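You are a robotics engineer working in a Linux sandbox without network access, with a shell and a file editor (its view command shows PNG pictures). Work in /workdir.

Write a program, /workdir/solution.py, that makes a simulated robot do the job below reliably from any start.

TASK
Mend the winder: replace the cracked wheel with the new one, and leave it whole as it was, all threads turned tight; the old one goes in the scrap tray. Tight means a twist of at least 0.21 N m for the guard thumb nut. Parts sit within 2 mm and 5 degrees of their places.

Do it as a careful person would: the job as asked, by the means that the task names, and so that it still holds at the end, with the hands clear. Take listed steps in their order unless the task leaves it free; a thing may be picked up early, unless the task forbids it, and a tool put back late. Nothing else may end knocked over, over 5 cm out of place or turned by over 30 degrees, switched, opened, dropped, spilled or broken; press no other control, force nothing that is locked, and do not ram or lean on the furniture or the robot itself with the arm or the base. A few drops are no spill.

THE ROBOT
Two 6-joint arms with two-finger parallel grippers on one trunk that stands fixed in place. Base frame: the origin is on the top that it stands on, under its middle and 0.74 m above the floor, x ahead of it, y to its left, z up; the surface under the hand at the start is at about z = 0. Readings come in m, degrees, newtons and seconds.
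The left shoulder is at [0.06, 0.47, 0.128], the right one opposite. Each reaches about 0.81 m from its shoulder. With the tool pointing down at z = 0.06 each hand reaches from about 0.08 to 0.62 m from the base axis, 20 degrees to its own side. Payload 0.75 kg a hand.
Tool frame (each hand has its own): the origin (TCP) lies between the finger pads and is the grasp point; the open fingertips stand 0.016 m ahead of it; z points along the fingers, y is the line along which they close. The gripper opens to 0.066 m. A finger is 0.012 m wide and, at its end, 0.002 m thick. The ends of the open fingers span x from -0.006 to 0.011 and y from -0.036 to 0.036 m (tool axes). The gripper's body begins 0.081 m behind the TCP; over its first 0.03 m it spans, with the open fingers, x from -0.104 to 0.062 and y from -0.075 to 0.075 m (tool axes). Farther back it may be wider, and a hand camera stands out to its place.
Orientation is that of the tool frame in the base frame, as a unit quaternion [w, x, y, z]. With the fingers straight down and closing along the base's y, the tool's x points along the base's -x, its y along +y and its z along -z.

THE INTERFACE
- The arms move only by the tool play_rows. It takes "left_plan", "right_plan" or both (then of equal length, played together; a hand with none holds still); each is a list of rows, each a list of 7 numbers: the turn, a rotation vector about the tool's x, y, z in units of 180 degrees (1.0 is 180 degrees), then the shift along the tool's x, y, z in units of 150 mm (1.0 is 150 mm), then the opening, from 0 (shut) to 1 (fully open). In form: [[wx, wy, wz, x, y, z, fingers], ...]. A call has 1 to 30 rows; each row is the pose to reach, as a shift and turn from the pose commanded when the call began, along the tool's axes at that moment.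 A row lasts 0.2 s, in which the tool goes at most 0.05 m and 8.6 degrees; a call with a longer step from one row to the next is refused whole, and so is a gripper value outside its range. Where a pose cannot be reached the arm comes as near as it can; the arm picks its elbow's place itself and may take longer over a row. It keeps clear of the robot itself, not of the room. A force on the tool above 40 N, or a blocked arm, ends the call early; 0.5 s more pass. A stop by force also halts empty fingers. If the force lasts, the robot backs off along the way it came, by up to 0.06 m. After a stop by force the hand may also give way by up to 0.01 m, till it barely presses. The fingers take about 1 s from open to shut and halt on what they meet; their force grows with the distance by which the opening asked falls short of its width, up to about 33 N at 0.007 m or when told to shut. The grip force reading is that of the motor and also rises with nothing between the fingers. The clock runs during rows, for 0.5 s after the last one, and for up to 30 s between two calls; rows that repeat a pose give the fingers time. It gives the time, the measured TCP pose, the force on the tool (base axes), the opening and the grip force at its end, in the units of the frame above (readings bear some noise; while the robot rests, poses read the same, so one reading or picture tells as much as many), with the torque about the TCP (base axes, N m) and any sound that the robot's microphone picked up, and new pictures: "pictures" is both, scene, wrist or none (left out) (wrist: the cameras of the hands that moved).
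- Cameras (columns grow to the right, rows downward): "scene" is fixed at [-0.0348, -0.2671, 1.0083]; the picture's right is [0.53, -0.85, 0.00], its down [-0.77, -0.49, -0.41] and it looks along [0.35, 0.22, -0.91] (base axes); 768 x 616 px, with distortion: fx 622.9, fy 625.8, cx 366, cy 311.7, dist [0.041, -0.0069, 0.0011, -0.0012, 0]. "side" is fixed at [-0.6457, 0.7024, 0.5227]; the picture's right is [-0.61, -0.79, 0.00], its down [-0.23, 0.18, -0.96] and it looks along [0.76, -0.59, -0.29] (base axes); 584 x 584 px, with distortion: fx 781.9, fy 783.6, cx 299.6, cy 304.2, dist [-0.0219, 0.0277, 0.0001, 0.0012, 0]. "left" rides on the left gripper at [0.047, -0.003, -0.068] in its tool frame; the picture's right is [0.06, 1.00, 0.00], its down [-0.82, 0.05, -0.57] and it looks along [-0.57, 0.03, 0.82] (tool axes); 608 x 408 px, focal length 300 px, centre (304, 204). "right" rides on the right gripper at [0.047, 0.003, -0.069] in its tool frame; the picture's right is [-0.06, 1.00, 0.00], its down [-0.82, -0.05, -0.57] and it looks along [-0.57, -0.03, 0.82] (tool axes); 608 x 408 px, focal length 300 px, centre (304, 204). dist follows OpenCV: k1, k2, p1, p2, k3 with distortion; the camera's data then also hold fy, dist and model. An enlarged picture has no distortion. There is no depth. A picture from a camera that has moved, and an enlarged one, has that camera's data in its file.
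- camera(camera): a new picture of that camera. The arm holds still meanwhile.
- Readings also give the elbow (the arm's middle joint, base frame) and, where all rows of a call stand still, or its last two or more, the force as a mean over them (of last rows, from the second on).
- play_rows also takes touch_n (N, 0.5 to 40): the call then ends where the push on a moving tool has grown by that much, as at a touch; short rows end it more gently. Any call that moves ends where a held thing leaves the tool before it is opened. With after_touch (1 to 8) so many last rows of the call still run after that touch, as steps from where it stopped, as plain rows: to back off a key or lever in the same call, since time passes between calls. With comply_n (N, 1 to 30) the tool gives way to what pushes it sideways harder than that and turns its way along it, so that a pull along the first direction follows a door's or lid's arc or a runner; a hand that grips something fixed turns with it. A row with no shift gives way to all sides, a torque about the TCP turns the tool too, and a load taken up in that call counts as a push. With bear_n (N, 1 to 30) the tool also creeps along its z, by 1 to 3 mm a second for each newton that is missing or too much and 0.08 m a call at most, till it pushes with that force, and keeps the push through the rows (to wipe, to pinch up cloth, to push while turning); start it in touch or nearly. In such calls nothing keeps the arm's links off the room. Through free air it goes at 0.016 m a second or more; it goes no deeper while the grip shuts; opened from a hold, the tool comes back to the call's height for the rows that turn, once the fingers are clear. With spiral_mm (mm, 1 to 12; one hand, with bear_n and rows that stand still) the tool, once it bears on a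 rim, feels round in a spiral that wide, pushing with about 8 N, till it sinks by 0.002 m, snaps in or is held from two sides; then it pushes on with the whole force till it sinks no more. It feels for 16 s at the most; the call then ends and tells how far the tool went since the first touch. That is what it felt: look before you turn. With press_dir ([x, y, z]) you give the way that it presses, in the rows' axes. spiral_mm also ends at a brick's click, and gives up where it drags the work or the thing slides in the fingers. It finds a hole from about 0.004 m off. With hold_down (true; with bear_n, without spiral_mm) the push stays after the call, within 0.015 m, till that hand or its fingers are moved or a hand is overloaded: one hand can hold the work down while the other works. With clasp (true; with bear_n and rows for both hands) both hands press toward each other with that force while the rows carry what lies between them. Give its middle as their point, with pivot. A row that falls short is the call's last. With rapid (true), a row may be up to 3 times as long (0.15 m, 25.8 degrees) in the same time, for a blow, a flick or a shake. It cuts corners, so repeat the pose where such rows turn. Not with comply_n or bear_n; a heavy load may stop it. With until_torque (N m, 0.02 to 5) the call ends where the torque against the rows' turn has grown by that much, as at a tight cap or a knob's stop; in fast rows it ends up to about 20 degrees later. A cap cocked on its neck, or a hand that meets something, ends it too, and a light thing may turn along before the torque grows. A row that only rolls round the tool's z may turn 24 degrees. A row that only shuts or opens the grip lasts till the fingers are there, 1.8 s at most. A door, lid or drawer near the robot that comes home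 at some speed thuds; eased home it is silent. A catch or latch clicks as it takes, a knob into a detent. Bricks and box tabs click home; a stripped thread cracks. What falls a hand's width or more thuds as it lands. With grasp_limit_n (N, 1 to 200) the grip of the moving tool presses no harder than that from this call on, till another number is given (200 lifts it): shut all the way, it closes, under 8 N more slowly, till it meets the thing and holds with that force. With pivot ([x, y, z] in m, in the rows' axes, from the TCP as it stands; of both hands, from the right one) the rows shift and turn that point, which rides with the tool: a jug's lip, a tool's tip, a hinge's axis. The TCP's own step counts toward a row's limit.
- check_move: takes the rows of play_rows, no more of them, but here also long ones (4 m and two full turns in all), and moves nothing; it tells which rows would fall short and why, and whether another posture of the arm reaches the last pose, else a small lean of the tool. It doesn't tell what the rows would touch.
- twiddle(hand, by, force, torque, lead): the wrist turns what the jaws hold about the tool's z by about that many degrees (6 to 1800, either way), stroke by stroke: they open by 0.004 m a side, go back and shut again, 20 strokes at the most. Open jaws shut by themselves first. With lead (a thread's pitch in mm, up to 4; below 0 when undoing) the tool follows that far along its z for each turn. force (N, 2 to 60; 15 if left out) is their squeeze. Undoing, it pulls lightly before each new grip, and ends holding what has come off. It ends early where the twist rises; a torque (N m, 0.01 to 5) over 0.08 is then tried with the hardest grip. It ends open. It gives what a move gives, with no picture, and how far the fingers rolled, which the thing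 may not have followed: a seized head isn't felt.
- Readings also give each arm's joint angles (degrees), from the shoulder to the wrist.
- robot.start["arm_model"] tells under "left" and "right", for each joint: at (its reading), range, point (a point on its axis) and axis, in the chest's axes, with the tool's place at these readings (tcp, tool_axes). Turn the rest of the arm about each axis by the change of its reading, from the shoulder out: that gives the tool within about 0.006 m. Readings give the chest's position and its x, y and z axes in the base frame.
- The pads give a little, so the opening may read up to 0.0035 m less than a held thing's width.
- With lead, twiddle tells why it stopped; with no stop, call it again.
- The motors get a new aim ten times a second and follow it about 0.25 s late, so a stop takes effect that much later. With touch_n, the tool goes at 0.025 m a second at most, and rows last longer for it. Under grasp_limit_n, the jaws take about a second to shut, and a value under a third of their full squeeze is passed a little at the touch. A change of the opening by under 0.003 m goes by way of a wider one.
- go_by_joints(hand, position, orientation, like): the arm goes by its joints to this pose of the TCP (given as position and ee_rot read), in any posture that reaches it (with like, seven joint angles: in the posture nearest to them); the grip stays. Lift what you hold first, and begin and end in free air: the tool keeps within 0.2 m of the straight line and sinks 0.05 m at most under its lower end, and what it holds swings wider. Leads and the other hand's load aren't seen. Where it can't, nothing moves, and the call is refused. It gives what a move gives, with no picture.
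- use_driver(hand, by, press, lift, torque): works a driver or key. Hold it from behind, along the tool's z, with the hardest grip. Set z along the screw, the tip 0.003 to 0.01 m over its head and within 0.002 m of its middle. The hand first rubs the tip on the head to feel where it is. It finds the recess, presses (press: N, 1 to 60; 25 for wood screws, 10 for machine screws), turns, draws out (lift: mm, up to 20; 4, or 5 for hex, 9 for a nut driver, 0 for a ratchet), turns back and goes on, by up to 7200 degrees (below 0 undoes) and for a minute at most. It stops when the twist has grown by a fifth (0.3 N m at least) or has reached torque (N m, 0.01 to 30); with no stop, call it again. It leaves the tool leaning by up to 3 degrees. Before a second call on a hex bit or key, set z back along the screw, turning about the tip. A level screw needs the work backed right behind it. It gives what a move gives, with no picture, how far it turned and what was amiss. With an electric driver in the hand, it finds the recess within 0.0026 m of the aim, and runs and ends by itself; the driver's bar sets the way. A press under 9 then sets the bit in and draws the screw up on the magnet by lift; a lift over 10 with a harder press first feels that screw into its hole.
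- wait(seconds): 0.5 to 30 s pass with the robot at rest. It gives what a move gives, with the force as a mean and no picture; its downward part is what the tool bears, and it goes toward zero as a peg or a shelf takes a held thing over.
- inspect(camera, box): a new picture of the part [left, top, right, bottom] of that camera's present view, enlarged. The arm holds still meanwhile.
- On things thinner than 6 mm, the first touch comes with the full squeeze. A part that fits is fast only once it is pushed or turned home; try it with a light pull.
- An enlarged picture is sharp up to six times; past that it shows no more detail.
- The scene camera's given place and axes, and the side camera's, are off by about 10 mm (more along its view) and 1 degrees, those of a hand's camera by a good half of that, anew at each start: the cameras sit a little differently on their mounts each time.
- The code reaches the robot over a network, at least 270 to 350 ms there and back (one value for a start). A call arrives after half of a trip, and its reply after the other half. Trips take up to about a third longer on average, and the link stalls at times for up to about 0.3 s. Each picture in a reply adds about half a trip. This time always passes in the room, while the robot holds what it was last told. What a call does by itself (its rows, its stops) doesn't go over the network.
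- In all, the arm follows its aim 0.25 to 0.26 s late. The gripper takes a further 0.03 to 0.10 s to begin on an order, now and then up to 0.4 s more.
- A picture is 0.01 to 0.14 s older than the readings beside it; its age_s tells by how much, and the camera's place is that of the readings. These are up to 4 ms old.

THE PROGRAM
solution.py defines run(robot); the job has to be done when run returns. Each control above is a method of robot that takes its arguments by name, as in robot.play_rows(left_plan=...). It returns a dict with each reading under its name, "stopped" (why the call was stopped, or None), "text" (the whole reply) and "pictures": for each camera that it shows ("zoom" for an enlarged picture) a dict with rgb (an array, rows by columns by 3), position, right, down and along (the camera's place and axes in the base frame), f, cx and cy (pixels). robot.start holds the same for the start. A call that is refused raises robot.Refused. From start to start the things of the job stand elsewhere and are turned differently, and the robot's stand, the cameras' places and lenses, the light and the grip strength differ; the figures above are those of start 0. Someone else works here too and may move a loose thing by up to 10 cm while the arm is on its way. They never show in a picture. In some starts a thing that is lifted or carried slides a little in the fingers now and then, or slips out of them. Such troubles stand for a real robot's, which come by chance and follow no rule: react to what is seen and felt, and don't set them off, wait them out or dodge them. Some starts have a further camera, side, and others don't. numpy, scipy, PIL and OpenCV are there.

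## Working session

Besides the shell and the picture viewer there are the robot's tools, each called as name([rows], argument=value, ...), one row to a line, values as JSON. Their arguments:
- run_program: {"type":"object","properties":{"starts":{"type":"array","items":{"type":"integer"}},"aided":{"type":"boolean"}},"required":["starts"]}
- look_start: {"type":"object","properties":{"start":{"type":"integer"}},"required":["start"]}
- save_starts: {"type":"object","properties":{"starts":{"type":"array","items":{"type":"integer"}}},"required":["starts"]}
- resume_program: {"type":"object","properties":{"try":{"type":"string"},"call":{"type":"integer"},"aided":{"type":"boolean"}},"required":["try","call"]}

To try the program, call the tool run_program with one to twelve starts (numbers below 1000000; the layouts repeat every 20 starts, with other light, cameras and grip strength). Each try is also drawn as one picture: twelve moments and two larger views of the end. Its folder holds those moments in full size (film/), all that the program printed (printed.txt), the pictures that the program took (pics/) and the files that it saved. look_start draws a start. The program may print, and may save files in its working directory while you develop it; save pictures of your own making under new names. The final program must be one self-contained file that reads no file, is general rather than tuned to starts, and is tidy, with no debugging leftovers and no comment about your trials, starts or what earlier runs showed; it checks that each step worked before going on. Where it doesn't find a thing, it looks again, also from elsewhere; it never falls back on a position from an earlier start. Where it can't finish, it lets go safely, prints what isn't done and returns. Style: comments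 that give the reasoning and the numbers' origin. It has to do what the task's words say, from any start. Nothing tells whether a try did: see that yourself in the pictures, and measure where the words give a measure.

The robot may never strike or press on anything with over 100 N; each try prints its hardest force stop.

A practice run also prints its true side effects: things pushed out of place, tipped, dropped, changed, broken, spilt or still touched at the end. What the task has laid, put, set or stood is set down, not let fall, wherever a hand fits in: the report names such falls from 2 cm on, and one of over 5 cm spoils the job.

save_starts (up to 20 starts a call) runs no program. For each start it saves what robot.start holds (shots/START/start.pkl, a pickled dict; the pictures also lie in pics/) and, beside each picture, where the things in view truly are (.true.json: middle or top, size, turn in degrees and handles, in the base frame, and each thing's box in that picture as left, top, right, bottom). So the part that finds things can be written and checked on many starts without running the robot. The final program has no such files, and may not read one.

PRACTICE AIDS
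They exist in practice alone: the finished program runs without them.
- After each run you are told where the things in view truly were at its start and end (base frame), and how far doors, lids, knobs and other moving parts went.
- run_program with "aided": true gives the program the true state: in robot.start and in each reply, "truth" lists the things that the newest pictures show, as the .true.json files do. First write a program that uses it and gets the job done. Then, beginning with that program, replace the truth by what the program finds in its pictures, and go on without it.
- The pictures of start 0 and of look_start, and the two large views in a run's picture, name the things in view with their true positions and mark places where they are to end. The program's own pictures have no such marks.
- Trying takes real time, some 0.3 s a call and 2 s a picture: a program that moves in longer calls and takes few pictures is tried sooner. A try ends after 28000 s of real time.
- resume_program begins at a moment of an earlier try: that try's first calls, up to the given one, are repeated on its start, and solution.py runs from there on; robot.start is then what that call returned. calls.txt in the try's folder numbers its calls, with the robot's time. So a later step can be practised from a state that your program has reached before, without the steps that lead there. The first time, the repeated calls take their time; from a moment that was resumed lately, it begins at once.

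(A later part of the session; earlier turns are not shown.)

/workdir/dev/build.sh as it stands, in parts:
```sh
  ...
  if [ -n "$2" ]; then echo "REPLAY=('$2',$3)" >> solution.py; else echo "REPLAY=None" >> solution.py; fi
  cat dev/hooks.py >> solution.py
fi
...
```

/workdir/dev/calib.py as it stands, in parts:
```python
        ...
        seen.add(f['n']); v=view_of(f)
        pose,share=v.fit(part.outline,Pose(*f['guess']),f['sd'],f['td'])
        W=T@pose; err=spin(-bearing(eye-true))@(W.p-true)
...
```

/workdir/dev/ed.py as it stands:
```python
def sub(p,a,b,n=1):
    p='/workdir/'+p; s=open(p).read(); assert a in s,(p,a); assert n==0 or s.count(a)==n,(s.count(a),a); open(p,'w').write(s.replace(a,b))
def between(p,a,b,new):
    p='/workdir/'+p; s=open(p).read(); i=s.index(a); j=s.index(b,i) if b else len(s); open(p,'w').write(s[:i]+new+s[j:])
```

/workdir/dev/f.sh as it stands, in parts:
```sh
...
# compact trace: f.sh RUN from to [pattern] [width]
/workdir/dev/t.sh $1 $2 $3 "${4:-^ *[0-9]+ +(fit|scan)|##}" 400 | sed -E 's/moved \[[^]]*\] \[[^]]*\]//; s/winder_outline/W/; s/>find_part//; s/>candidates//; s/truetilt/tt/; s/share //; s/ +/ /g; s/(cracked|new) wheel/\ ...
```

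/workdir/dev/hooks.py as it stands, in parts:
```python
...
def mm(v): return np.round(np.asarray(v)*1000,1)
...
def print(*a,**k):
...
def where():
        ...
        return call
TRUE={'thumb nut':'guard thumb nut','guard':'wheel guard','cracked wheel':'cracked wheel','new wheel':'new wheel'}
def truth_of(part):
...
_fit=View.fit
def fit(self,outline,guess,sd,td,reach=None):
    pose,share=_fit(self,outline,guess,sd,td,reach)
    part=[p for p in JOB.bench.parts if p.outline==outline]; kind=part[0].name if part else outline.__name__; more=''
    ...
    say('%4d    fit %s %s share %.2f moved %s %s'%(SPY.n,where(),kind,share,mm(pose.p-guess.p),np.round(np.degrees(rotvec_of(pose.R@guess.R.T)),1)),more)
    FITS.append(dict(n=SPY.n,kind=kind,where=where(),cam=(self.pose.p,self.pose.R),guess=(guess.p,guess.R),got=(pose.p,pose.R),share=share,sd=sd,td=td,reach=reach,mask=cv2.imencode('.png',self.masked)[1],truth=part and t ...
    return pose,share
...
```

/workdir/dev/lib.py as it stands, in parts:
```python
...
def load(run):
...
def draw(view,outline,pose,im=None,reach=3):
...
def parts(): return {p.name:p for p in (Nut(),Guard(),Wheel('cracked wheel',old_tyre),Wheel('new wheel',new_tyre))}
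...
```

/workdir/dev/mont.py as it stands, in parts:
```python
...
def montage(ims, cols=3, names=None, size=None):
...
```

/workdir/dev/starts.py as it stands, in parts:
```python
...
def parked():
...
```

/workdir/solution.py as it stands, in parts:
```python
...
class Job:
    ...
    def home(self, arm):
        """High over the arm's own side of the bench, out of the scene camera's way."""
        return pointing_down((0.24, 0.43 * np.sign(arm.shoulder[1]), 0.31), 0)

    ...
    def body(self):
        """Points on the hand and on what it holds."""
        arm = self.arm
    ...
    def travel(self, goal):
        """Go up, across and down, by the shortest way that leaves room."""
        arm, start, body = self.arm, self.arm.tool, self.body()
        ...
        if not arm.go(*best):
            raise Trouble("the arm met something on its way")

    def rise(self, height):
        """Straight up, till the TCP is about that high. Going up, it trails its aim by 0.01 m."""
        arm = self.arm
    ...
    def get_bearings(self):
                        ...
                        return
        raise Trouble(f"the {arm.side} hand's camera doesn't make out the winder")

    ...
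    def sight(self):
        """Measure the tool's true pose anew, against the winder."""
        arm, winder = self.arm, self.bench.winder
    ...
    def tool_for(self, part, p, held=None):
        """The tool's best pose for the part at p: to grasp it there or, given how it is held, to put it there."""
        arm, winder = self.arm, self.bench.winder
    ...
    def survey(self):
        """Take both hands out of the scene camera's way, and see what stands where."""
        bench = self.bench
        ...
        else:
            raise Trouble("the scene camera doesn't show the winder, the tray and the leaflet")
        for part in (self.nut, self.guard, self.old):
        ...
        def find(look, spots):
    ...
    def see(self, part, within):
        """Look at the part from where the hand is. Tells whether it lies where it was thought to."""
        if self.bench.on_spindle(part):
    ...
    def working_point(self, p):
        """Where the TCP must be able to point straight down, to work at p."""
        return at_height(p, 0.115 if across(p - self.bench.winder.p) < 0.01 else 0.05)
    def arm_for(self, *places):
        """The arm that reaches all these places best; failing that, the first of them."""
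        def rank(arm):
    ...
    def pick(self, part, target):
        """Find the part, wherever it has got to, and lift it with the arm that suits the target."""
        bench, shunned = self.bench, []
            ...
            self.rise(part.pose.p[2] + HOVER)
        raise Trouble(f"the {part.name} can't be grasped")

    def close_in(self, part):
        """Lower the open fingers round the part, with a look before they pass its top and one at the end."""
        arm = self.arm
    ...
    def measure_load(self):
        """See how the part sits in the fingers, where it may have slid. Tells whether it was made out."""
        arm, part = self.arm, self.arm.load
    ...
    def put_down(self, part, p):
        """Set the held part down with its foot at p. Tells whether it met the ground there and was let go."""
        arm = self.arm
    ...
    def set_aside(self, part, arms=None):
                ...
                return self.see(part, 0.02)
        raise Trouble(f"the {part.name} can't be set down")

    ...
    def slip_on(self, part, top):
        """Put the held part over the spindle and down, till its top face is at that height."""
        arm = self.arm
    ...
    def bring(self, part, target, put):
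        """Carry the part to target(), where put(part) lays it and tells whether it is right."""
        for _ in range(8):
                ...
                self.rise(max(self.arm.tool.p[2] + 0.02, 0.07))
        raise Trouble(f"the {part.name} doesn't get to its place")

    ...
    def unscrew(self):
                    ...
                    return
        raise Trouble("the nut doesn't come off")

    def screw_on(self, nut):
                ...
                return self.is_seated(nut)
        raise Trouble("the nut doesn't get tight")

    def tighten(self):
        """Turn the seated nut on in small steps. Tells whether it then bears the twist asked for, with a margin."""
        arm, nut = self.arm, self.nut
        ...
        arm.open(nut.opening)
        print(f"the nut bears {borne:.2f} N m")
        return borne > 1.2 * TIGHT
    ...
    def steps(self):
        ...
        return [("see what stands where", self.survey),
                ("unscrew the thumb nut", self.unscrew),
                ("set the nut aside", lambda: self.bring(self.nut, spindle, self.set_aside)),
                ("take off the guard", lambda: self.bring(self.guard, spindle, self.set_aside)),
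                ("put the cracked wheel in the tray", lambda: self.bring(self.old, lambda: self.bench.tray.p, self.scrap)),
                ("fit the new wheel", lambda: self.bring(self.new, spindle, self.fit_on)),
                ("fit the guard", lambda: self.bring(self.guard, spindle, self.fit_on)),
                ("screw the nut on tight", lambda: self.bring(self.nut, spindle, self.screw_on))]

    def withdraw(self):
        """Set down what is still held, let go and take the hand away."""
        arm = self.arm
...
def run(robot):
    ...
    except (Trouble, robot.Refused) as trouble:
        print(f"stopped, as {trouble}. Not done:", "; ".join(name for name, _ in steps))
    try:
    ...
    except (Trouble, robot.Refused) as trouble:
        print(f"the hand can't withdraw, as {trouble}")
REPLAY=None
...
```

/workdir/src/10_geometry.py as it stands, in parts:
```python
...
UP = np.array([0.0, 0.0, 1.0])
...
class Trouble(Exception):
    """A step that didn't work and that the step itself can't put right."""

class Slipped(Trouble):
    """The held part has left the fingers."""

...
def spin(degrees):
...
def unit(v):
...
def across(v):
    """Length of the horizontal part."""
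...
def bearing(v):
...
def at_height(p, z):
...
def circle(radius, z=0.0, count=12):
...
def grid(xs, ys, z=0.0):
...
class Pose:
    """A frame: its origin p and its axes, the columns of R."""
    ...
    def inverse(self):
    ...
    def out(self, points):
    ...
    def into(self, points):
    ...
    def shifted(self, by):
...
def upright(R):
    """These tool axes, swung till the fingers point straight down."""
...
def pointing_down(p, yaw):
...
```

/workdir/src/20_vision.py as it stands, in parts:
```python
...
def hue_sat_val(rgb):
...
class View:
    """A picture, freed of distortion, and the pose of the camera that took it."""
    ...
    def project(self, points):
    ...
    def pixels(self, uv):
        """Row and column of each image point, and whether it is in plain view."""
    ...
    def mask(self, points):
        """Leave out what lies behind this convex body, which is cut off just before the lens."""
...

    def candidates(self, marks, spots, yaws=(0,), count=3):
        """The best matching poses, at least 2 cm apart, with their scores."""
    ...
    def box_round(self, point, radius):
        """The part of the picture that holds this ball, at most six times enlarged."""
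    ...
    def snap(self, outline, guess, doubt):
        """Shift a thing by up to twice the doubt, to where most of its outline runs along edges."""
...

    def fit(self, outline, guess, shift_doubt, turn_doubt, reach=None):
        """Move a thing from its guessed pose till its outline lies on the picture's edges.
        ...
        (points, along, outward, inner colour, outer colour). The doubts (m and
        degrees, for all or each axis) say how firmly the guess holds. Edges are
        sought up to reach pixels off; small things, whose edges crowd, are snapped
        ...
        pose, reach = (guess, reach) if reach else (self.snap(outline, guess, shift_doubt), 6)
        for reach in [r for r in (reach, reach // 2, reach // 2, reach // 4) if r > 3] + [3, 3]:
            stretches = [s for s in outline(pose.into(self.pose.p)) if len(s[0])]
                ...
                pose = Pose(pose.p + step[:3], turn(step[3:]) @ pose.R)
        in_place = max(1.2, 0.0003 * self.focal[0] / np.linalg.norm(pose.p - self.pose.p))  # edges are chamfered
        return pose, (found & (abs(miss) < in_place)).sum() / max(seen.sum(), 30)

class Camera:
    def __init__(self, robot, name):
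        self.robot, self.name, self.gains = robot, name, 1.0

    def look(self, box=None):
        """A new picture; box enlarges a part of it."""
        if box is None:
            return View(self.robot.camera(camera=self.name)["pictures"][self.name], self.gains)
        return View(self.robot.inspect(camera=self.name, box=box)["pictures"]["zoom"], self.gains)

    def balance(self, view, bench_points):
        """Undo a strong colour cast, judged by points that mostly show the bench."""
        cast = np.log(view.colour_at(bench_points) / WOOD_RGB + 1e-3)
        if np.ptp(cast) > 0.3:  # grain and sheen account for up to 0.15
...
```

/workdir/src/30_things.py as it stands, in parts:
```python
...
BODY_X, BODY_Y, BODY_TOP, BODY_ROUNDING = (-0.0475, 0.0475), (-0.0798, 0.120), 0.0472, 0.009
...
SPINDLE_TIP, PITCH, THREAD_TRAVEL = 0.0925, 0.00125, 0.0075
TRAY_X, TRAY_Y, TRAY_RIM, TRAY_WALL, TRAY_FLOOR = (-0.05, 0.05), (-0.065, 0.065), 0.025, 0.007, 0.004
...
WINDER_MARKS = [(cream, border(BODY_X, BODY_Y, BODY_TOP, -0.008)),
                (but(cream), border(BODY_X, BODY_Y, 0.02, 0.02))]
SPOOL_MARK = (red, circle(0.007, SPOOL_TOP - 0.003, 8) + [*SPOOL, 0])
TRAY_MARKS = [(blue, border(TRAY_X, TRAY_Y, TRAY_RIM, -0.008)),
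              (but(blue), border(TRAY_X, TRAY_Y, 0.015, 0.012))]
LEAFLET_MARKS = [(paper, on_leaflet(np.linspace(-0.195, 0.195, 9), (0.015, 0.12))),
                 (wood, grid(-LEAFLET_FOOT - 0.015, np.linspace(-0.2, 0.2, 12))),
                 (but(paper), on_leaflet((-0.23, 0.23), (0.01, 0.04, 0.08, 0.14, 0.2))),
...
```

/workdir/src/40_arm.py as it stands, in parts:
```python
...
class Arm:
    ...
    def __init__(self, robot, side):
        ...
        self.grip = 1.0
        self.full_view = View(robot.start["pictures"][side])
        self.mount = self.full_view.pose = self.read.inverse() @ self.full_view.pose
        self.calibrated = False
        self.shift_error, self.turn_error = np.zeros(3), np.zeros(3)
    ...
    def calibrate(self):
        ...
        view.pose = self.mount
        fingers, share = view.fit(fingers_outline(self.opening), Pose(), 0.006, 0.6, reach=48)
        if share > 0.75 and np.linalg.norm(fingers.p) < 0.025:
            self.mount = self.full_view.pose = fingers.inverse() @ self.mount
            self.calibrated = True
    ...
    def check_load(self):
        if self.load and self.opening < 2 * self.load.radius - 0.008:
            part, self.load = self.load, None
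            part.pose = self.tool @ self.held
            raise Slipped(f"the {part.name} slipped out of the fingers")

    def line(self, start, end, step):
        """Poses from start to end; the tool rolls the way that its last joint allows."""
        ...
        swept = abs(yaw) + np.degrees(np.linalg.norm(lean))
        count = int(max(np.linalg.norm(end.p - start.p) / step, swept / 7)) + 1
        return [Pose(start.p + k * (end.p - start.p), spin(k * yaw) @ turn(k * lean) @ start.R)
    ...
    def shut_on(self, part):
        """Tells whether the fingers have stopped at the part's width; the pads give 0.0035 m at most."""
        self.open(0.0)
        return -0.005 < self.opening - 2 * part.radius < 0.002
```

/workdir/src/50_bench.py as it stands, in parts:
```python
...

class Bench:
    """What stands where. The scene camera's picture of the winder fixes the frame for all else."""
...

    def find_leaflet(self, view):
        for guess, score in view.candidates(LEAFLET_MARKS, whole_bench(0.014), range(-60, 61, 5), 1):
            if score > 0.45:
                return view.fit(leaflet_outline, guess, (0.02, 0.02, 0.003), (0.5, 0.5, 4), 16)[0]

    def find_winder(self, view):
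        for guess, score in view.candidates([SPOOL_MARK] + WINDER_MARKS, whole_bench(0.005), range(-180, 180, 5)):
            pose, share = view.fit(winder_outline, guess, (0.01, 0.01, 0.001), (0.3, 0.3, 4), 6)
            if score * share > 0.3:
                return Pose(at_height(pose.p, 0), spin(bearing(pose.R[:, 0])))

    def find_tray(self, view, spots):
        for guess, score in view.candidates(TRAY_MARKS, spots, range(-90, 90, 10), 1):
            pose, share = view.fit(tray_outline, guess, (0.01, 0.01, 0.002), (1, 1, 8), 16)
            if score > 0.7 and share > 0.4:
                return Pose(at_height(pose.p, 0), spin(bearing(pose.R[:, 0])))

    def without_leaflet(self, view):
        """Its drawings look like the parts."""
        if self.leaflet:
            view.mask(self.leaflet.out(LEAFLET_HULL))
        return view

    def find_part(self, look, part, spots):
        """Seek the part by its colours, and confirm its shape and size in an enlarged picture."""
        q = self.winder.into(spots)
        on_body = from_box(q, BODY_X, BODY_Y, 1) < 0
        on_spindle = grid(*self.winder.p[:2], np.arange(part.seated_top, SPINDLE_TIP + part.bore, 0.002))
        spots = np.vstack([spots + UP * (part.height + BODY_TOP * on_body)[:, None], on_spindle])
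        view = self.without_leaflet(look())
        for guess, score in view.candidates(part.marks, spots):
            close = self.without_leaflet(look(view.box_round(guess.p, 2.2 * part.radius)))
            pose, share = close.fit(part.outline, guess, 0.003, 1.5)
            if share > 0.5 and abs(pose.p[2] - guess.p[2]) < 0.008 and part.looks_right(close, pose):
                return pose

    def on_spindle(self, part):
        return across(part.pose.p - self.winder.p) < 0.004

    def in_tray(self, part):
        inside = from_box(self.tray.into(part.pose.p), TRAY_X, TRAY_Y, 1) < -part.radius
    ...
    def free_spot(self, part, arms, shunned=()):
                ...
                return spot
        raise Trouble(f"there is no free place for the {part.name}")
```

View /workdir/view/m.jpg

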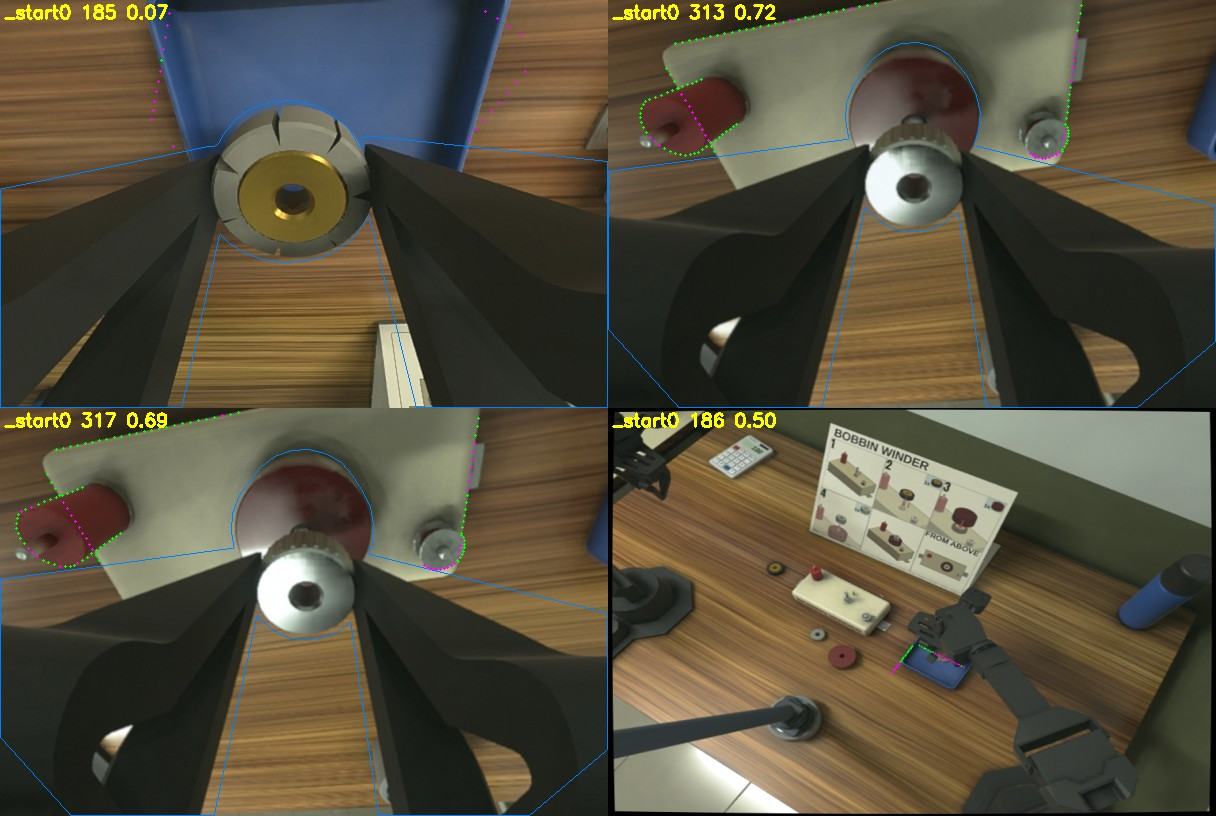

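```bash
cd /workdir && python3 - <<'EOF'
import sys; sys.path.insert(0,'dev')
from ed import *
# ---- vision
sub('src/20_vision.py',"def fit(self, outline, guess, shift_doubt, turn_doubt, reach=None):","def fit(self, outline, guess, shift_doubt, turn_doubt, snap=False):")
between('src/20_vision.py',"        degrees, for all or each axis) say how firmly","        for reach in [r for","""        degrees, for all or each axis) say how firmly the guess holds. Small things,
        whose edges crowd, are best snapped first. Gives the pose and the share of
        the visible outline that was found in its place.
        \"\"\"
        doubt = np.r_[np.ones(3) * shift_doubt, np.ones(3) * np.radians(turn_doubt)]
        scale = self.focal[0] / np.linalg.norm(guess.p - self.pose.p)  # pixels a metre
        pose = self.snap(outline, guess, shift_doubt) if snap else guess
        reach = 6 if snap else int(2.5 * doubt[:3].max() * scale)
""")
between('src/20_vision.py',"        in_place = max(1.2","class Camera:","""        in_place = found & (abs(miss) < max(1.2, 0.0003 * scale))  # no edge is quite sharp
        return pose, in_place.sum() / max(seen.sum(), 30)


""")
between('src/20_vision.py',"class Camera:","    def balance(",'''class Camera:
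    def __init__(self, robot, name):
        self.robot, self.name, self.gains = robot, name, 1.0
        self.lens = View(robot.start["pictures"][name])

    def look(self, point=None, radius=None):
        """A new picture: the whole one, or that ball enlarged."""
        if point is None:
            return View(self.robot.camera(camera=self.name)["pictures"][self.name], self.gains)
        box = self.lens.box_round(point, radius)
        return View(self.robot.inspect(camera=self.name, box=box)["pictures"]["zoom"], self.gains)

''')
sub('src/20_vision.py',"def candidates(self, marks, spots, yaws=(0,), count=3):","def candidates(self, marks, spots, yaws=(0,), count=4):")
# ---- arm
sub('src/40_arm.py','''        self.full_view = View(robot.start["pictures"][side])
        self.mount = self.full_view.pose = self.read.inverse() @ self.full_view.pose
''','''        self.mount = self.read.inverse() @ self.camera.lens.pose  # the camera's pose in the tool frame
''')
sub('src/40_arm.py','''    def look(self, box=None):
        view = self.camera.look(box)
        view.pose = self.tool @ self.mount
        for side in (-1, 1):
            view.mask(self.tool.out(finger_hull(self.opening, side)))
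        return view
''','''    def look(self, point=None, radius=None):
        self.camera.lens.pose = self.tool @ self.mount
        view = self.camera.look(point, radius)
        view.pose = self.camera.lens.pose
        for side in (-1, 1):
            view.mask(self.tool.out(finger_hull(self.opening, side)))
        return view
''')
sub('src/40_arm.py',"Pose(), 0.006, 0.6, reach=48)","Pose(), 0.006, 0.6)")
sub('src/40_arm.py',"self.mount = self.full_view.pose = fingers.inverse() @ self.mount","self.mount = fingers.inverse() @ self.mount")
sub('src/40_arm.py','''            part, self.load = self.load, None
            part.pose = self.tool @ self.held
''','''            part, self.load = self.load, None
''')
sub('src/40_arm.py',"def line(self, start, end, step):","def line(self, start, end, step, degrees=8.2):")
sub('src/40_arm.py',"swept / 7)) + 1","swept / degrees)) + 1  # a row may turn 8.6")
# ---- bench
between('src/50_bench.py',"    def find_leaflet(","    def on_spindle(",'''    def find_leaflet(self, view):
        for guess, score in view.candidates(LEAFLET_MARKS, whole_bench(0.014), range(-60, 61, 5), 1):
            if score > 0.45:
                return view.fit(leaflet_outline, guess, (0.012, 0.012, 0.003), (0.5, 0.5, 4))[0]

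    def find_winder(self, view):
        for guess, score in view.candidates([SPOOL_MARK] + WINDER_MARKS, whole_bench(0.005), range(-180, 180, 5)):
            pose, share = view.fit(winder_outline, guess, (0.005, 0.005, 0.001), (0.3, 0.3, 4))
            if score * share > 0.3:
                return standing(pose)

    def find_tray(self, view):
        for guess, score in view.candidates(TRAY_MARKS, whole_bench(0.006), range(-90, 90, 10), 2):
            pose, share = view.fit(tray_outline, guess, (0.01, 0.01, 0.002), (1, 1, 8))
            if score > 0.7 and share > 0.55:
                return standing(pose)

    def without_leaflet(self, view):
        """Its drawings look like the parts."""
        if self.leaflet:
            view.mask(self.leaflet.out(LEAFLET_HULL))
        return view

    def confirm(self, look, part, guess):
        """The part's exact pose, if an enlarged picture shows its shape and size near this one."""
        close = self.without_leaflet(look(guess.p, 2.2 * part.radius))
        pose, share = close.fit(part.outline, Pose(guess.p), 0.003, 1.5, snap=True)
        if share > 0.55 and abs(pose.p[2] - guess.p[2]) < 0.008 and part.looks_right(close, pose):
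            return pose

    def find_part(self, look, part, shunned=()):
        """Seek the part by its colours: on the spindle, and lying on the bench or the winder."""
        spots = whole_bench(0.002)
        spots[:, 2] = part.height + BODY_TOP * (from_box(self.winder.into(spots), BODY_X, BODY_Y, 1) < 0)
        for place in shunned:
            spots = spots[across(spots - place) > 0.015]
        stack = grid(*self.winder.p[:2], np.arange(part.seated_top, SPINDLE_TIP + part.bore, 0.002))
        view = self.without_leaflet(look())
        for guess, score in view.candidates(part.marks, stack) + view.candidates(part.marks, spots):
            pose = self.confirm(look, part, guess)
            if pose:
                return pose

''')
sub('src/50_bench.py','''class Bench:''','''def standing(pose):
    """The nearest pose that stands flat on the bench."""
    return Pose(at_height(pose.p, 0), spin(bearing(pose.R[:, 0])))


class Bench:''')
EOF
cat > src/60_job.py <<'EOF'

# ---------------------------------------------------------------- the job

HOVER = 0.05       # above a grasp: the part is in full view, and the fingers clear the spindle
SIGHT_YAW = -30    # to the winder: the camera sees three of its edges and the spool, and the fingers miss the pin
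STROKE = 2 * ROLL_LIMIT
TIGHT = 0.21       # N m, as asked
TIGHTEN_TO = 0.33  # half as much again, as the twist is only reckoned from the motor's torque
# A bore finds the spindle's chamfered tip from 2 mm off. If it doesn't, the aim is varied by as
# much: first along the camera's line of sight (the tool's x), which the camera judges worst.
AIMS = 0.002 * np.array([(0, 0, 0), (1, 0, 0), (-1, 0, 0), (0, 1, 0), (0, -1, 0), (1.5, 1, 0), (1.5, -1, 0),
                         (-1.5, 1, 0), (-1.5, -1, 0)])


class Job:
    def __init__(self, robot):
        self.arms = [Arm(robot, "left"), Arm(robot, "right")]
        self.arm = None  # the one at work
        self.nut, self.guard = Nut(), Guard()
        self.old, self.new = Wheel("cracked wheel", old_tyre), Wheel("new wheel", new_tyre)
        self.bench = Bench(robot, [self.nut, self.guard, self.old, self.new])

    # -- getting about

    def home(self, arm):
        """High over the arm's own side of the bench, out of the scene camera's way."""
        return pointing_down((0.24, 0.43 * np.sign(arm.shoulder[1]), 0.31), 0)

    def over_spindle(self, height):
        return at_height(self.bench.winder.p, height)

    def body(self):
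        """Points on the hand and on what it holds."""
        arm = self.arm
        points = hand_points(arm.opening)
        return np.vstack([points, arm.held.out(arm.load.hull(0))]) if arm.load else points

    def travel(self, goal):
        """Go up, across and down, by the shortest way that leaves room."""
        arm, start, body = self.arm, self.arm.tool, self.body()
        aside = unit(np.cross(UP, goal.p - start.p))
        ways = []
        for lift in (0, 0.03, 0.06, 0.1):
            height = max(start.p[2], goal.p[2]) + lift
            for rise, fall in ((height, height), (start.p[2] + lift, goal.p[2] + lift)):
                up, over = Pose(at_height(start.p, rise), start.R), Pose(at_height(goal.p, fall), goal.R)
                level = arm.line(up, over, 0.015, 7)
                for bow in (0, -0.05, 0.05, -0.12, 0.12):
                    bowed = [pose.shifted(aside * bow * np.sin(np.pi * (k + 1) / len(level)))
                             for k, pose in enumerate(level)]
                    way = arm.line(start, up, 0.015) + bowed + arm.line(over, goal, 0.015)
                    length = np.linalg.norm(np.diff([pose.p for pose in way], axis=0), axis=1).sum()
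                    ways.append((length, way))
        best, least = None, np.inf
        for length, way in sorted(ways, key=lambda entry: entry[0]):
            if length < least:
                way = [arm.within_reach(pose) for pose in way]
                cost = length + 0.3 * self.bench.crowding(way, body).sum()
                if cost < least:
                    best, least = way, cost
        if not arm.go(*best):
            raise Mishap("the arm met something on its way")

    def rise(self, height):
        """Straight up, till the TCP is about that high. Going up, it trails its aim by 0.01 m."""
        arm = self.arm
        for _ in range(3):
            if arm.tool.p[2] < height - 0.006:
                arm.go(Pose(at_height(arm.tool.p, height + 0.01), arm.tool.R), step=0.012)

    def park(self):
        if self.arm:
            self.travel(self.home(self.arm))
            self.arm = None

    def take_over(self, arm):
        if arm is not self.arm:
            self.park()
            self.arm = arm
        if not arm.calibrated:
            self.get_bearings()

    def get_bearings(self):
        """Measure where the arm's camera sits and by how much its readings are off."""
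        arm, bench, winder = self.arm, self.bench, self.bench.winder
        arm.open(0.05)  # the fingers read true once they have moved
        arm.open(FULL_OPENING)
        yaw, spots = bearing(winder.R[:, 0]), patch(winder.p, 0.2, 0.008)
        for swung, height in ((0, 0.19), (-40, 0.17), (40, 0.17), (-80, 0.2), (80, 0.2), (0, 0.23)):
            place = winder.out([0, 0.02, height]) - spin(yaw + swung) @ [0.025, 0, 0]
            self.travel(pointing_down(place, yaw + swung))
            arm.camera.balance(bench.without_leaflet(arm.look()), spots[bench.distances(spots).min(0) > 0.02])
            if arm.calibrated or arm.calibrate():
                view = self.view_past_parts()
                for guess, _ in view.candidates(WINDER_MARKS + [SPOOL_MARK], patch(winder.p, 0.07, 0.003), [yaw]):
                    found, share = view.fit(winder_outline, guess, 0.01, 4)
                    if share > 0.55:
                        arm.correct(winder @ found.inverse() @ arm.tool)
                        return
        raise Trouble(f"the {arm.side} hand's camera doesn't make out the winder")

    def view_past_parts(self):
        arm = self.arm
        view = arm.look()
        for part in self.bench.parts:
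            pose = arm.tool @ arm.held if part is arm.load else part.pose
            if pose:
                view.mask(pose.out(part.hull()))
        return view

    def sight(self):
        """Measure the tool's true pose anew, against the winder."""
        arm, winder = self.arm, self.bench.winder
        view = self.view_past_parts()
        for doubt in (1, 3):
            found, share = view.fit(winder_outline, winder, 0.002 * doubt, doubt)
            if share > 0.55:
                arm.correct(winder @ found.inverse() @ arm.tool)
                return

    def tool_for(self, part, p, held=None):
        """The tool's best pose for the part at p: to grasp it there or, given how it is held, to put it there."""
        arm, winder = self.arm, self.bench.winder
        at_spindle = across(p - winder.p) < 0.01
        liked = bearing(winder.R[:, 0]) + SIGHT_YAW if at_spindle else arm.heading(p) + arm.roll(arm.tool)
        sight_line = np.linspace(arm.mount.p, [part.radius, 0, 0.005], 12)
        points = np.vstack([hand_points(part.opening), sight_line])
        options = []
        for swung in range(-180, 180, 10):
            tool = Pose(p, spin(liked + swung)) @ (held or part.grasped).inverse()
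            if not held:
                tool = arm.within_reach(tool.shifted(UP * 0.02))
                tool = tool.shifted(p - UP * 0.006 - tool.out(part.grasped.p + UP * 0.006))
            crowding = self.bench.crowding([tool.shifted(UP * z) for z in (0, 0.025)], points, part).max()
            askew = 0 if held else 10 * abs(tool.R[2, 1])  # the pads must meet the part square on
            strain = 300 * max(0.01 - arm.slack(tool), 0) + 10 * (abs(arm.roll(tool)) > ROLL_LIMIT - 15)
            options.append((crowding + askew + strain + abs(swung) / (200 if at_spindle else 1000), tool))
        return min(options, key=lambda option: option[0])[1]

    # -- finding things

    def lookouts(self):
        """Ways to look for something, the quickest first. The hands must be empty."""
        if self.arm:
            yield self.arm.look
            yield self.bench.camera.look
            self.park()
        yield self.bench.camera.look
        for arm in self.arms:
            self.arm = arm
            for y in (0.3, 0.08):
                place = np.array([0.2, y * np.sign(arm.shoulder[1]), 0.33])  # above the leaflet's ridge
                for roll in (0, 120, -120):
                    arm.go(pointing_down(place, arm.heading(place) + roll))
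                    yield arm.look
            arm.go(self.home(arm))
            self.arm = None

    def search(self, name, find):
        for look in self.lookouts():
            found = find(look)
            if found:
                return found
        raise Trouble(f"{name} can't be found")

    def survey(self):
        """Take both hands out of the scene camera's way, and see what stands where."""
        bench = self.bench
        for arm in self.arms:
            # The hands start just in front of the leaflet's ridge: back off from it first.
            back = arm.tool.p + [-0.06, 0.1 * (self.home(arm).p[1] - arm.tool.p[1]), 0]
            arm.go(Pose(at_height(back, max(back[2], 0.29)), arm.tool.R), self.home(arm))
        bench.camera.balance(bench.camera.look(), patch((0.25, 0), 0.25, 0.01))
        self.search("the winder, the tray or the leaflet", lambda look: bench.take_stock(look()))
        for part in (self.nut, self.guard, self.old):
            part.pose = Pose(self.over_spindle(part.seated_top))
        self.new.pose = bench.find_part(bench.camera.look, self.new)

    def see(self, part, within):
        """Look at the part from where the hand is. Tells whether it lies where it was thought to."""
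        bench, expected = self.bench, part.pose
        if bench.on_spindle(part):
            self.sight()
        found = bench.confirm(self.arm.look, part, expected) or bench.find_part(self.arm.look, part)
        part.pose = found or expected
        return found and np.linalg.norm(found.p - expected.p) < within

    # -- handling parts

    def working_point(self, p):
        """Where the TCP must be able to point straight down, to work at p."""
        return at_height(p, 0.115 if across(p - self.bench.winder.p) < 0.01 else 0.05)

    def arm_for(self, *places):
        """The arm that reaches all these places best; failing that, the first of them."""
        def rank(arm):
            slacks = [arm.slack(pointing_down(self.working_point(p), 0)) for p in places]
            reaches = all(arm.reaches(self.working_point(p)) for p in places)
            return reaches, (min(slacks) + 0.02 * (arm is self.arm) if reaches else slacks[0])
        return max(self.arms, key=rank)

    def pick(self, part, target):
        """Find the part, wherever it has got to, and lift it with the arm that suits the target."""
        bench, shunned = self.bench, []
        for _ in range(8):
            part.pose = part.pose or self.search(f"the {part.name}", lambda look: bench.find_part(look, part, shunned))
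            self.take_over(self.arm_for(part.pose.p, target))
            arm, expected = self.arm, part.pose
            arm.open(FULL_OPENING)
            self.travel(self.tool_for(part, part.pose.p).shifted(UP * HOVER))
            if not self.see(part, 0.012):
                if part.pose is expected:
                    shunned.append(expected.p)
                    part.pose = None
            elif self.unscrew() if part is self.nut and bench.on_spindle(part) else self.grasp(part):
                clear = SPINDLE_TIP + 0.012 if bench.on_spindle(part) else part.pose.p[2] + 0.015
                arm.load, part.pose = part, None
                self.rise(clear + part.height + arm.held.p[2])
                return
            else:
                arm.open(FULL_OPENING)
                self.rise(part.pose.p[2] + HOVER)
        raise Trouble(f"the {part.name} can't be grasped")

    def grasp(self, part):
        """Lower the open fingers round the part, with a look before they pass its top and one at the end."""
        arm = self.arm
        arm.open(part.opening)
        grasp = self.tool_for(part, part.pose.p)
        for above, within in ((0.018, 0.007), (0.0, 0.005)):
            goal = grasp.shifted(UP * above)
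            arm.centre(goal, 0.002)
            arm.lower(goal)
            expected = part.pose.p
            if not self.see(part, within):
                return False
            grasp = grasp.shifted(part.pose.p - expected)
        arm.lower(grasp.shifted(UP * 0.001))
        arm.centre(grasp, 0.0015)
        return arm.tool.p[2] < grasp.p[2] + 0.004 and arm.shut_on(part)

    def measure_load(self):
        """See how the part sits in the fingers, where it may have slid. Tells whether it was made out."""
        arm, part = self.arm, self.arm.load
        view = arm.look(arm.tool.out(arm.held.p), 1.7 * part.radius)
        # Between flat pads it can hardly shift along their closing line, nor tilt except about that line.
        view.pose = arm.mount
        for doubt in (1, 2.5):
            shift = np.array([0.002, 0.001, 0.002]) * doubt
            held, share = view.fit(part.outline, arm.held, shift, (1, 2 * doubt, 0.1), snap=True)
            if share > 0.55:
                arm.held = held
                return True
        return False

    def put_down(self, part, p):
        """Set the held part down with its foot at p. Tells whether it met the ground there and was let go."""
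        arm = self.arm
        self.measure_load()
        goal = self.tool_for(part, p + UP * part.height, arm.held)
        self.travel(goal.shifted(UP * 0.035))
        arm.lower(goal.shifted(UP * 0.012))
        landed = abs(arm.sink(goal.p[2], 4)) < 0.007
        if landed:
            arm.open(part.opening)
        self.rise(goal.p[2] + HOVER)
        return landed

    def set_aside(self, part, arms=None):
        shunned = []
        for _ in range(3):
            shunned.append(self.bench.free_spot(part, arms or [self.arm], shunned))
            if self.put_down(part, shunned[-1]):
                return self.see(part, 0.15) and not self.bench.on_spindle(part)
        raise Trouble(f"the {part.name} can't be set down")

    def scrap(self, part):
        """Set the held part down in the tray, which may have been moved since it was last seen."""
        arm, bench = self.arm, self.bench
        expected = bench.tray.p
        # The camera sees past the held part only on its own side of the fingers.
        tool = self.tool_for(part, expected + UP * 0.02, arm.held)
        self.travel(Pose(at_height(expected + 0.025 * tool.R[:, 0], 0.125), tool.R))
        tray = bench.find_tray(self.view_past_parts()) or bench.find_tray(bench.camera.look())
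        if not tray:
            self.set_aside(part)
            bench.tray = self.search("the tray", lambda look: bench.find_tray(look()))
            return False
        bench.tray = tray
        if across(tray.p - expected) > 0.02 or not self.put_down(part, tray.p + UP * TRAY_FLOOR):
            return False
        return self.see(part, 0.03) and bench.in_tray(part)

    def slip_on(self, part, top):
        """Put the held part over the spindle and down, till its top face is at that height."""
        arm = self.arm
        self.measure_load()
        over = self.over_spindle(SPINDLE_TIP + part.height + 0.018)
        self.travel(self.tool_for(part, over, arm.held))
        for aim in AIMS:
            for above in (0.012, 0.005):
                self.sight()
                self.measure_load()
                entry = self.tool_for(part, self.over_spindle(SPINDLE_TIP + part.bore + above), arm.held)
                arm.centre(entry, 0.003)
                arm.lower(entry)
            arm.centre(entry.shifted(entry.R @ aim), 0.0006)
            if arm.sink(entry.p[2] - (SPINDLE_TIP + part.bore + above - top), 8) < 0.004:
                arm.open(part.opening)
                part.pose = Pose(self.over_spindle(top))
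                return
            self.rise(entry.p[2] + 0.01)
        raise Trouble(f"the {part.name} doesn't go on the spindle")

    def fit_on(self, part):
        self.slip_on(part, part.seated_top)
        self.rise(part.seated_top + HOVER - 0.02)
        return self.see(part, 0.002)

    def bring(self, part, target, put):
        """Carry the part to target(), where put(part) lays it and tells whether it is right."""
        for _ in range(12):
            try:
                if not (self.arm and self.arm.load):
                    self.pick(part, target())
                arm = self.arm
                if self.arm_for(target(), arm.tool.p) is not arm and not arm.reaches(self.working_point(target())):
                    self.set_aside(part, self.arms)  # for the other arm to take
                elif put(part):
                    return
            except Mishap as mishap:
                print(f"{mishap}; trying again")
                if not self.arm.load:
                    self.arm.open(FULL_OPENING)
                self.rise(max(self.arm.tool.p[2] + 0.02, 0.08))
        raise Trouble(f"the {part.name} doesn't get to its place")

    # -- the nut

    def thread_left(self):
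        return self.nut.pose.p[2] - self.nut.seated_top

    def grip_nut(self, roll):
        """Let go of the nut, roll the wrist to that angle, see where the nut is and take a new grip."""
        arm, nut = self.arm, self.nut
        arm.open(nut.opening - 0.003)
        arm.twist(roll - arm.roll(arm.read))
        nut.pose = self.bench.confirm(arm.look, nut, nut.pose) or nut.pose
        grip = Pose(nut.pose.p + UP * nut.bite, upright(arm.tool.R))
        arm.lower(grip.shifted(UP * 0.0005))
        for _ in range(4):
            if arm.tool.p[2] < grip.p[2] - 0.002:
                arm.nudge(grip)
        arm.centre(grip, 0.0012)
        if not arm.shut_on(nut):
            raise Mishap("the fingers missed the nut")

    def turn_nut(self, degrees, **options):
        """One stroke, in which the hand follows the thread. Tells whether the nut ran freely."""
        arm, nut = self.arm, self.nut
        before = arm.roll(arm.read)
        rise = np.clip(PITCH * degrees / 360, -max(self.thread_left(), 0), max(THREAD_TRAVEL - self.thread_left(), 0))
        free = arm.twist(degrees, rise, **options)
        nut.pose = nut.pose.shifted(UP * rise * (arm.roll(arm.read) - before) / degrees)
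        return free

    def unscrew(self):
        """Turn the nut till a light pull lifts it."""
        arm = self.arm
        for _ in range(20):
            self.grip_nut(-ROLL_LIMIT)
            near_end = self.thread_left() > THREAD_TRAVEL - 0.002
            self.turn_nut(STROKE)
            if near_end:
                before = arm.tool.p[2]
                arm.shift(UP * 0.022, step=0.004, touch_n=12)
                if arm.tool.p[2] > before + 0.004:
                    return True
        raise Trouble("the nut doesn't come off")

    def screw_on(self, nut):
        arm = self.arm
        self.slip_on(nut, nut.seated_top + THREAD_TRAVEL)
        for _ in range(20):
            self.grip_nut(ROLL_LIMIT)
            if self.thread_left() > THREAD_TRAVEL - 0.0005:
                arm.shift(-UP * 0.002)  # a light push lets the thread catch
            if self.turn_nut(-STROKE, until_torque=0.14) and arm.moment < 0.14:
                continue
            if self.thread_left() > 0.003:  # it binds before it is home: never force a thread
                self.turn_nut(ROLL_LIMIT - arm.roll(arm.read))
            elif self.tighten():
                self.rise(nut.seated_top + HOVER)
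                return True
        raise Trouble("the nut doesn't get tight")

    def tighten(self):
        """Turn the seated nut on in small steps. Tells whether it then bears the twist asked for, with a margin."""
        arm, nut = self.arm, self.nut
        # The wrist's own friction is read with open fingers, in the same way of turning.
        arm.open(nut.opening - 0.003)
        arm.twist(ROLL_LIMIT / 2 - arm.roll(arm.read))
        friction = []
        for _ in range(3):
            arm.twist(-5, rest=3)
            friction.append(arm.moment)
        self.grip_nut(arm.roll(arm.read))
        twists = [0.0]
        while len(twists) < 25 and np.mean(twists[-2:]) < TIGHTEN_TO and twists[-1] < TIGHTEN_TO + 0.06:
            arm.twist(-5, rest=3)
            twists.append(arm.moment - np.mean(friction))
        arm.open(nut.opening)
        borne = np.mean(sorted(twists)[-2:])
        print(f"the nut bears {borne:.2f} N m")
        return borne > 1.25 * TIGHT

    # -- all of it

    def check(self):
        """With the hands away, see that the nut is home and the cracked wheel is still in the tray."""
        bench = self.bench
        self.park()
        bench.tray = self.search("the tray", lambda look: bench.find_tray(look()))
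        for part in (self.nut, self.old):
            part.pose = (bench.confirm(bench.camera.look, part, part.pose)
                         or self.search(f"the {part.name}", lambda look: bench.find_part(look, part)))
        if not bench.in_tray(self.old):
            self.bring(self.old, self.tray, self.scrap)

    def spindle(self):
        return self.bench.winder.p

    def tray(self):
        return self.bench.tray.p

    def steps(self):
        return [("see what stands where", self.survey),
                ("unscrew the thumb nut", lambda: self.bring(self.nut, self.spindle, self.set_aside)),
                ("take off the guard", lambda: self.bring(self.guard, self.spindle, self.set_aside)),
                ("put the cracked wheel in the tray", lambda: self.bring(self.old, self.tray, self.scrap)),
                ("fit the new wheel", lambda: self.bring(self.new, self.spindle, self.fit_on)),
                ("fit the guard", lambda: self.bring(self.guard, self.spindle, self.fit_on)),
                ("screw the nut on tight", lambda: self.bring(self.nut, self.spindle, self.screw_on)),
                ("look it all over", self.check)]

    def withdraw(self):
        """Set down what is still held, let go and take the hand away."""
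        arm = self.arm
        if arm:
            if arm.load:
                self.set_aside(arm.load)
            arm.open(min(max(arm.opening, 0.03) + 0.012, FULL_OPENING))
            self.rise(0.14)
            self.park()


def run(robot):
    job = Job(robot)
    steps = job.steps()
    try:
        while steps:
            steps[0][1]()
            print("done:", steps.pop(0)[0])
    except (Trouble, robot.Refused) as trouble:
        print(f"stopped, as {trouble}. Not done:", "; ".join(name for name, _ in steps))
    try:
        job.withdraw()
    except (Trouble, robot.Refused) as trouble:
        print(f"the hand can't withdraw, as {trouble}")
EOF
python3 - <<'EOF'
import sys; sys.path.insert(0,'/workdir/dev')
from ed import *
sub('src/10_geometry.py','''class Slipped(Trouble):
    """The held part has left the fingers."""''','''class Mishap(Trouble):
    """A slip or a miss, after which the step can be begun again."""''')
sub('src/40_arm.py',"raise Slipped(","raise Mishap(")
sub('src/40_arm.py','''        self.open(0.0)
        return -0.005''','''        self.open(0.0)
        self.held = self.tool.inverse() @ part.pose
        return -0.005''')
sub('src/50_bench.py','''    def without_leaflet(self, view):''','''    def take_stock(self, view):
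        """Tells whether, with this picture, the three large things have been found."""
        self.leaflet = self.leaflet or self.find_leaflet(view)
        self.overview = self.without_leaflet(view)
        self.winder = self.winder or self.find_winder(view)
        self.tray = self.tray or self.find_tray(view)
        return self.leaflet and self.winder and self.tray

    def without_leaflet(self, view):''')
sub('dev/hooks.py',"def fit(self,outline,guess,sd,td,reach=None):\n    pose,share=_fit(self,outline,guess,sd,td,reach)","def fit(self,outline,guess,sd,td,snap=False):\n    pose,share=_fit(self,outline,guess,sd,td,snap)")
sub('dev/hooks.py',"reach=reach,","snap=snap,")
sub('dev/calib.py',"f['sd'],f['td'])","f['sd'],f['td'],True)")
sub('dev/refit.py',"f['sd'],f['td'])","f['sd'],f['td'],True)")
EOF
cat > dev/scene0.py <<'EOF'
from starts import *
import time,sys,re
class R: pass
def cases():
    yield from parked()
    for s in [33]+list(range(40,59))+list(range(60,80)):
        if 'all' in sys.argv: st,tr=start(s); yield s,st['pictures']['scene'],tr
for s,pic,tr in cases():
    r=R(); r.start={'pictures':{'scene':pic}}; r.camera=lambda camera: r.start
    b=Bench(r,[]); b.camera.balance(b.camera.look(),patch((.25,0),.25,.01)); t=time.time()
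    ok=b.take_stock(b.camera.look()); out='%2d'%s
    if b.winder:
        e=b.winder.p-at_height(tr['wheel guard']['centre'],0); out+=' W %s %.1f'%(mm(e)[:2].round(),bearing(b.winder.R[:,0]))
        out+=' L %s %.1f'%(mm(b.leaflet.p-e-tr['leaflet']['centre'])[:2].round(),bearing(b.leaflet.R[:,0])-90-tr['leaflet']['yaw']) if b.leaflet else ' NO LEAF'
        out+=' T %s %.0f'%(mm(b.tray.p-b.winder.p-[-.02,-.24,0])[:2].round(),bearing(b.tray.R[:,0])) if b.tray else ' NO TRAY'
        c=b.overview.candidates(Wheel('n',new_tyre).marks,whole_bench(.002)+UP*.013)
        if 'new wheel' in tr: out+=' wh %s %s'%(np.round([k[1] for k in c],2),[int(across(k[0].p-e-tr['new wheel']['centre'])*1000) for k in c])
    else: out+=' NO WINDER'
    print(re.sub(r'\s+',' ',out),np.round(b.camera.gains,2),round(time.time()-t,1))
EOF
python3 dev/scene0.py; dev/build.sh dev
```

```text
 0 W [12. -1.] -1.1 L [ 6. -10.] -1.2 T [-3. -7.] -1 wh [0.71 0.48 0.43 0.4 ] [2, 825, 156, 736] 1.0 2.8
21 W [-21. 7.] -0.1 L [ 2. -1.] -0.1 T [0. 0.] 0 wh [1. 0.33 0.32 0.31] [1, 742, 508, 702] 1.0 2.7
 2 W [-15. 12.] -0.8 L [ 3. -2.] -0.7 T [-1. -0.] -0 wh [0.97 0.35 0.33 0.32] [2, 388, 345, 367] 1.0 2.7
23 W [11. 21.] -1.5 L [ 8. -9.] -1.8 T [-6. -7.] -1 wh [0.88 0.39 0.38 0.33] [4, 731, 751, 697] 1.0 2.9
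24 W [-4. -9.] 0.6 L [-1. 4.] 0.6 T [-1. 5.] 0 wh [0.99 0.37 0.33] [2, 303, 284] 1.0 2.7
25 W [-24. -6.] -0.8 L [ 1. -3.] -1.1 T [-2. 7.] -1 wh [1. 0.31] [5, 178] 1.0 2.8
26 W [-8. -4.] -0.5 L [1. 5.] -0.8 T [ 0. -1.] -0 wh [0.97 0.31] [0, 490] 1.0 2.7
 7 W [ 1. -9.] 0.6 L [5. 3.] 0.2 T [3. 1.] 0 wh [0.96 0.32] [1, 298] 1.0 2.7
28 W [1. 9.] 1.1 L [5. 7.] 0.5 T [6. 1.] 1 wh [0.98 0.55 0.36 0.31] [3, 462, 800, 754] 1.0 2.9
 9 W [ -3. -20.] -0.2 L [4. 0.] -0.3 T [0. 2.] -0 wh [0.85 0.4 0.37 0.35] [2, 214, 187, 218] 1.0 2.9
30 W [ 3. -19.] -0.4 L [ 4. -2.] -0.7 T [-1. -3.] -0 wh [0.97] [2] 1.0 2.9
31 W [ 4. 16.] -1.3 L [ 6. -1.] -1.3 T [-3. 8.] -1 wh [0.83 0.33 0.33 0.32] [6, 675, 737, 701] 1.0 3.0
12 W [ 2. -10.] 0.9 NO LEAF T [6. 6.] 1 wh [0.87 0.45 0.41 0.37] [3, 139, 412, 174] 1.0 2.8
33 W [-8. 4.] -0.3 L [24. 6.] -7.9 T [ 0. -4.] -0 wh [0.89 0.44 0.34 0.33] [2, 889, 751, 432] [1.67 0.95 0.63] 2.8
34 W [-16. 18.] 0.3 L [-0. 11.] 0.2 T [3. 2.] 1 wh [0.89 0.32 0.31 0.3 ] [1, 532, 479, 500] 1.0 2.9
15 W [ -8. -12.] -0.5 L [ 5. -3.] -3.2 T [-0. -0.] -0 wh [0.81 0.38 0.32] [2, 137, 798] 1.0 2.8
16 W [-20. 14.] -0.4 L [ 3. -0.] -0.3 T [ 0. -4.] 0 wh [0.54 0.32] [2, 315] 1.0 2.7
37 W [-30. 10.] -1.0 L [1. 7.] -1.6 T [-2. 9.] -0 wh [1. 0.32 0.32 0.31] [1, 274, 735, 611] 1.0 2.7
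18 W [17. 3.] -1.1 L [ 5. -2.] -0.6 T [-3. 2.] -1 wh [0.74 0.4 0.33 0.31] [5, 894, 859, 395] 1.0 2.8
39 W [ 6. -14.] -0.6 L [ 5. -3.] -0.9 T [-1. -3.] -0 wh [1. 0.35 0.31 0.31] [0, 574, 516, 509] 1.0 2.8
```

```bash
cd /workdir && cat > dev/leaf.py <<'EOF'
from starts import *
import sys
class R: pass
ims=[];names=[]
for s,pic,tr in parked():
    if s not in (12,33,15,16): continue
    r=R(); r.start={'pictures':{'scene':pic}}; r.camera=lambda camera: r.start
    b=Bench(r,[]); b.camera.balance(b.camera.look(),patch((.25,0),.25,.01)); v=b.camera.look()
    c=v.candidates(LEAFLET_MARKS, whole_bench(0.014), range(-60, 61, 5), 1); print(s,c and c[0][1])
    L=c[0][0] if c else Pose(at_height(tr['leaflet']['centre'],0),spin(tr['leaflet']['yaw']+90))
    L,sh=v.fit(leaflet_outline, L, (0.012, 0.012, 0.003), (0.5, 0.5, 4)); v.rgb=v.rgb.clip(0,255); im=draw(v,leaflet_outline,L)
    for col,pts in LEAFLET_MARKS:
        uv=v.project(L.out(pts)); row,cl,seen=v.pixels(uv)
        for u,a,c_ in zip(uv,row,cl): cv2.circle(im,(int(u[0]),int(u[1])),3,(0,255,255) if col(*hue_sat_val(v.rgb[a:a+1,c_:c_+1]))>.5 else (0,0,255),1)
    ims.append(im); names.append('%d %.2f'%(s,sh))
cv2.imwrite('view/m.jpg',montage(ims,2,names,(768,616)),[1,88])
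EOF
python3 dev/leaf.py
```

```text
12 0.41555360240793005
33 0.474092665317177
15 0.8311207811045725
16 0.9271767195502889
```

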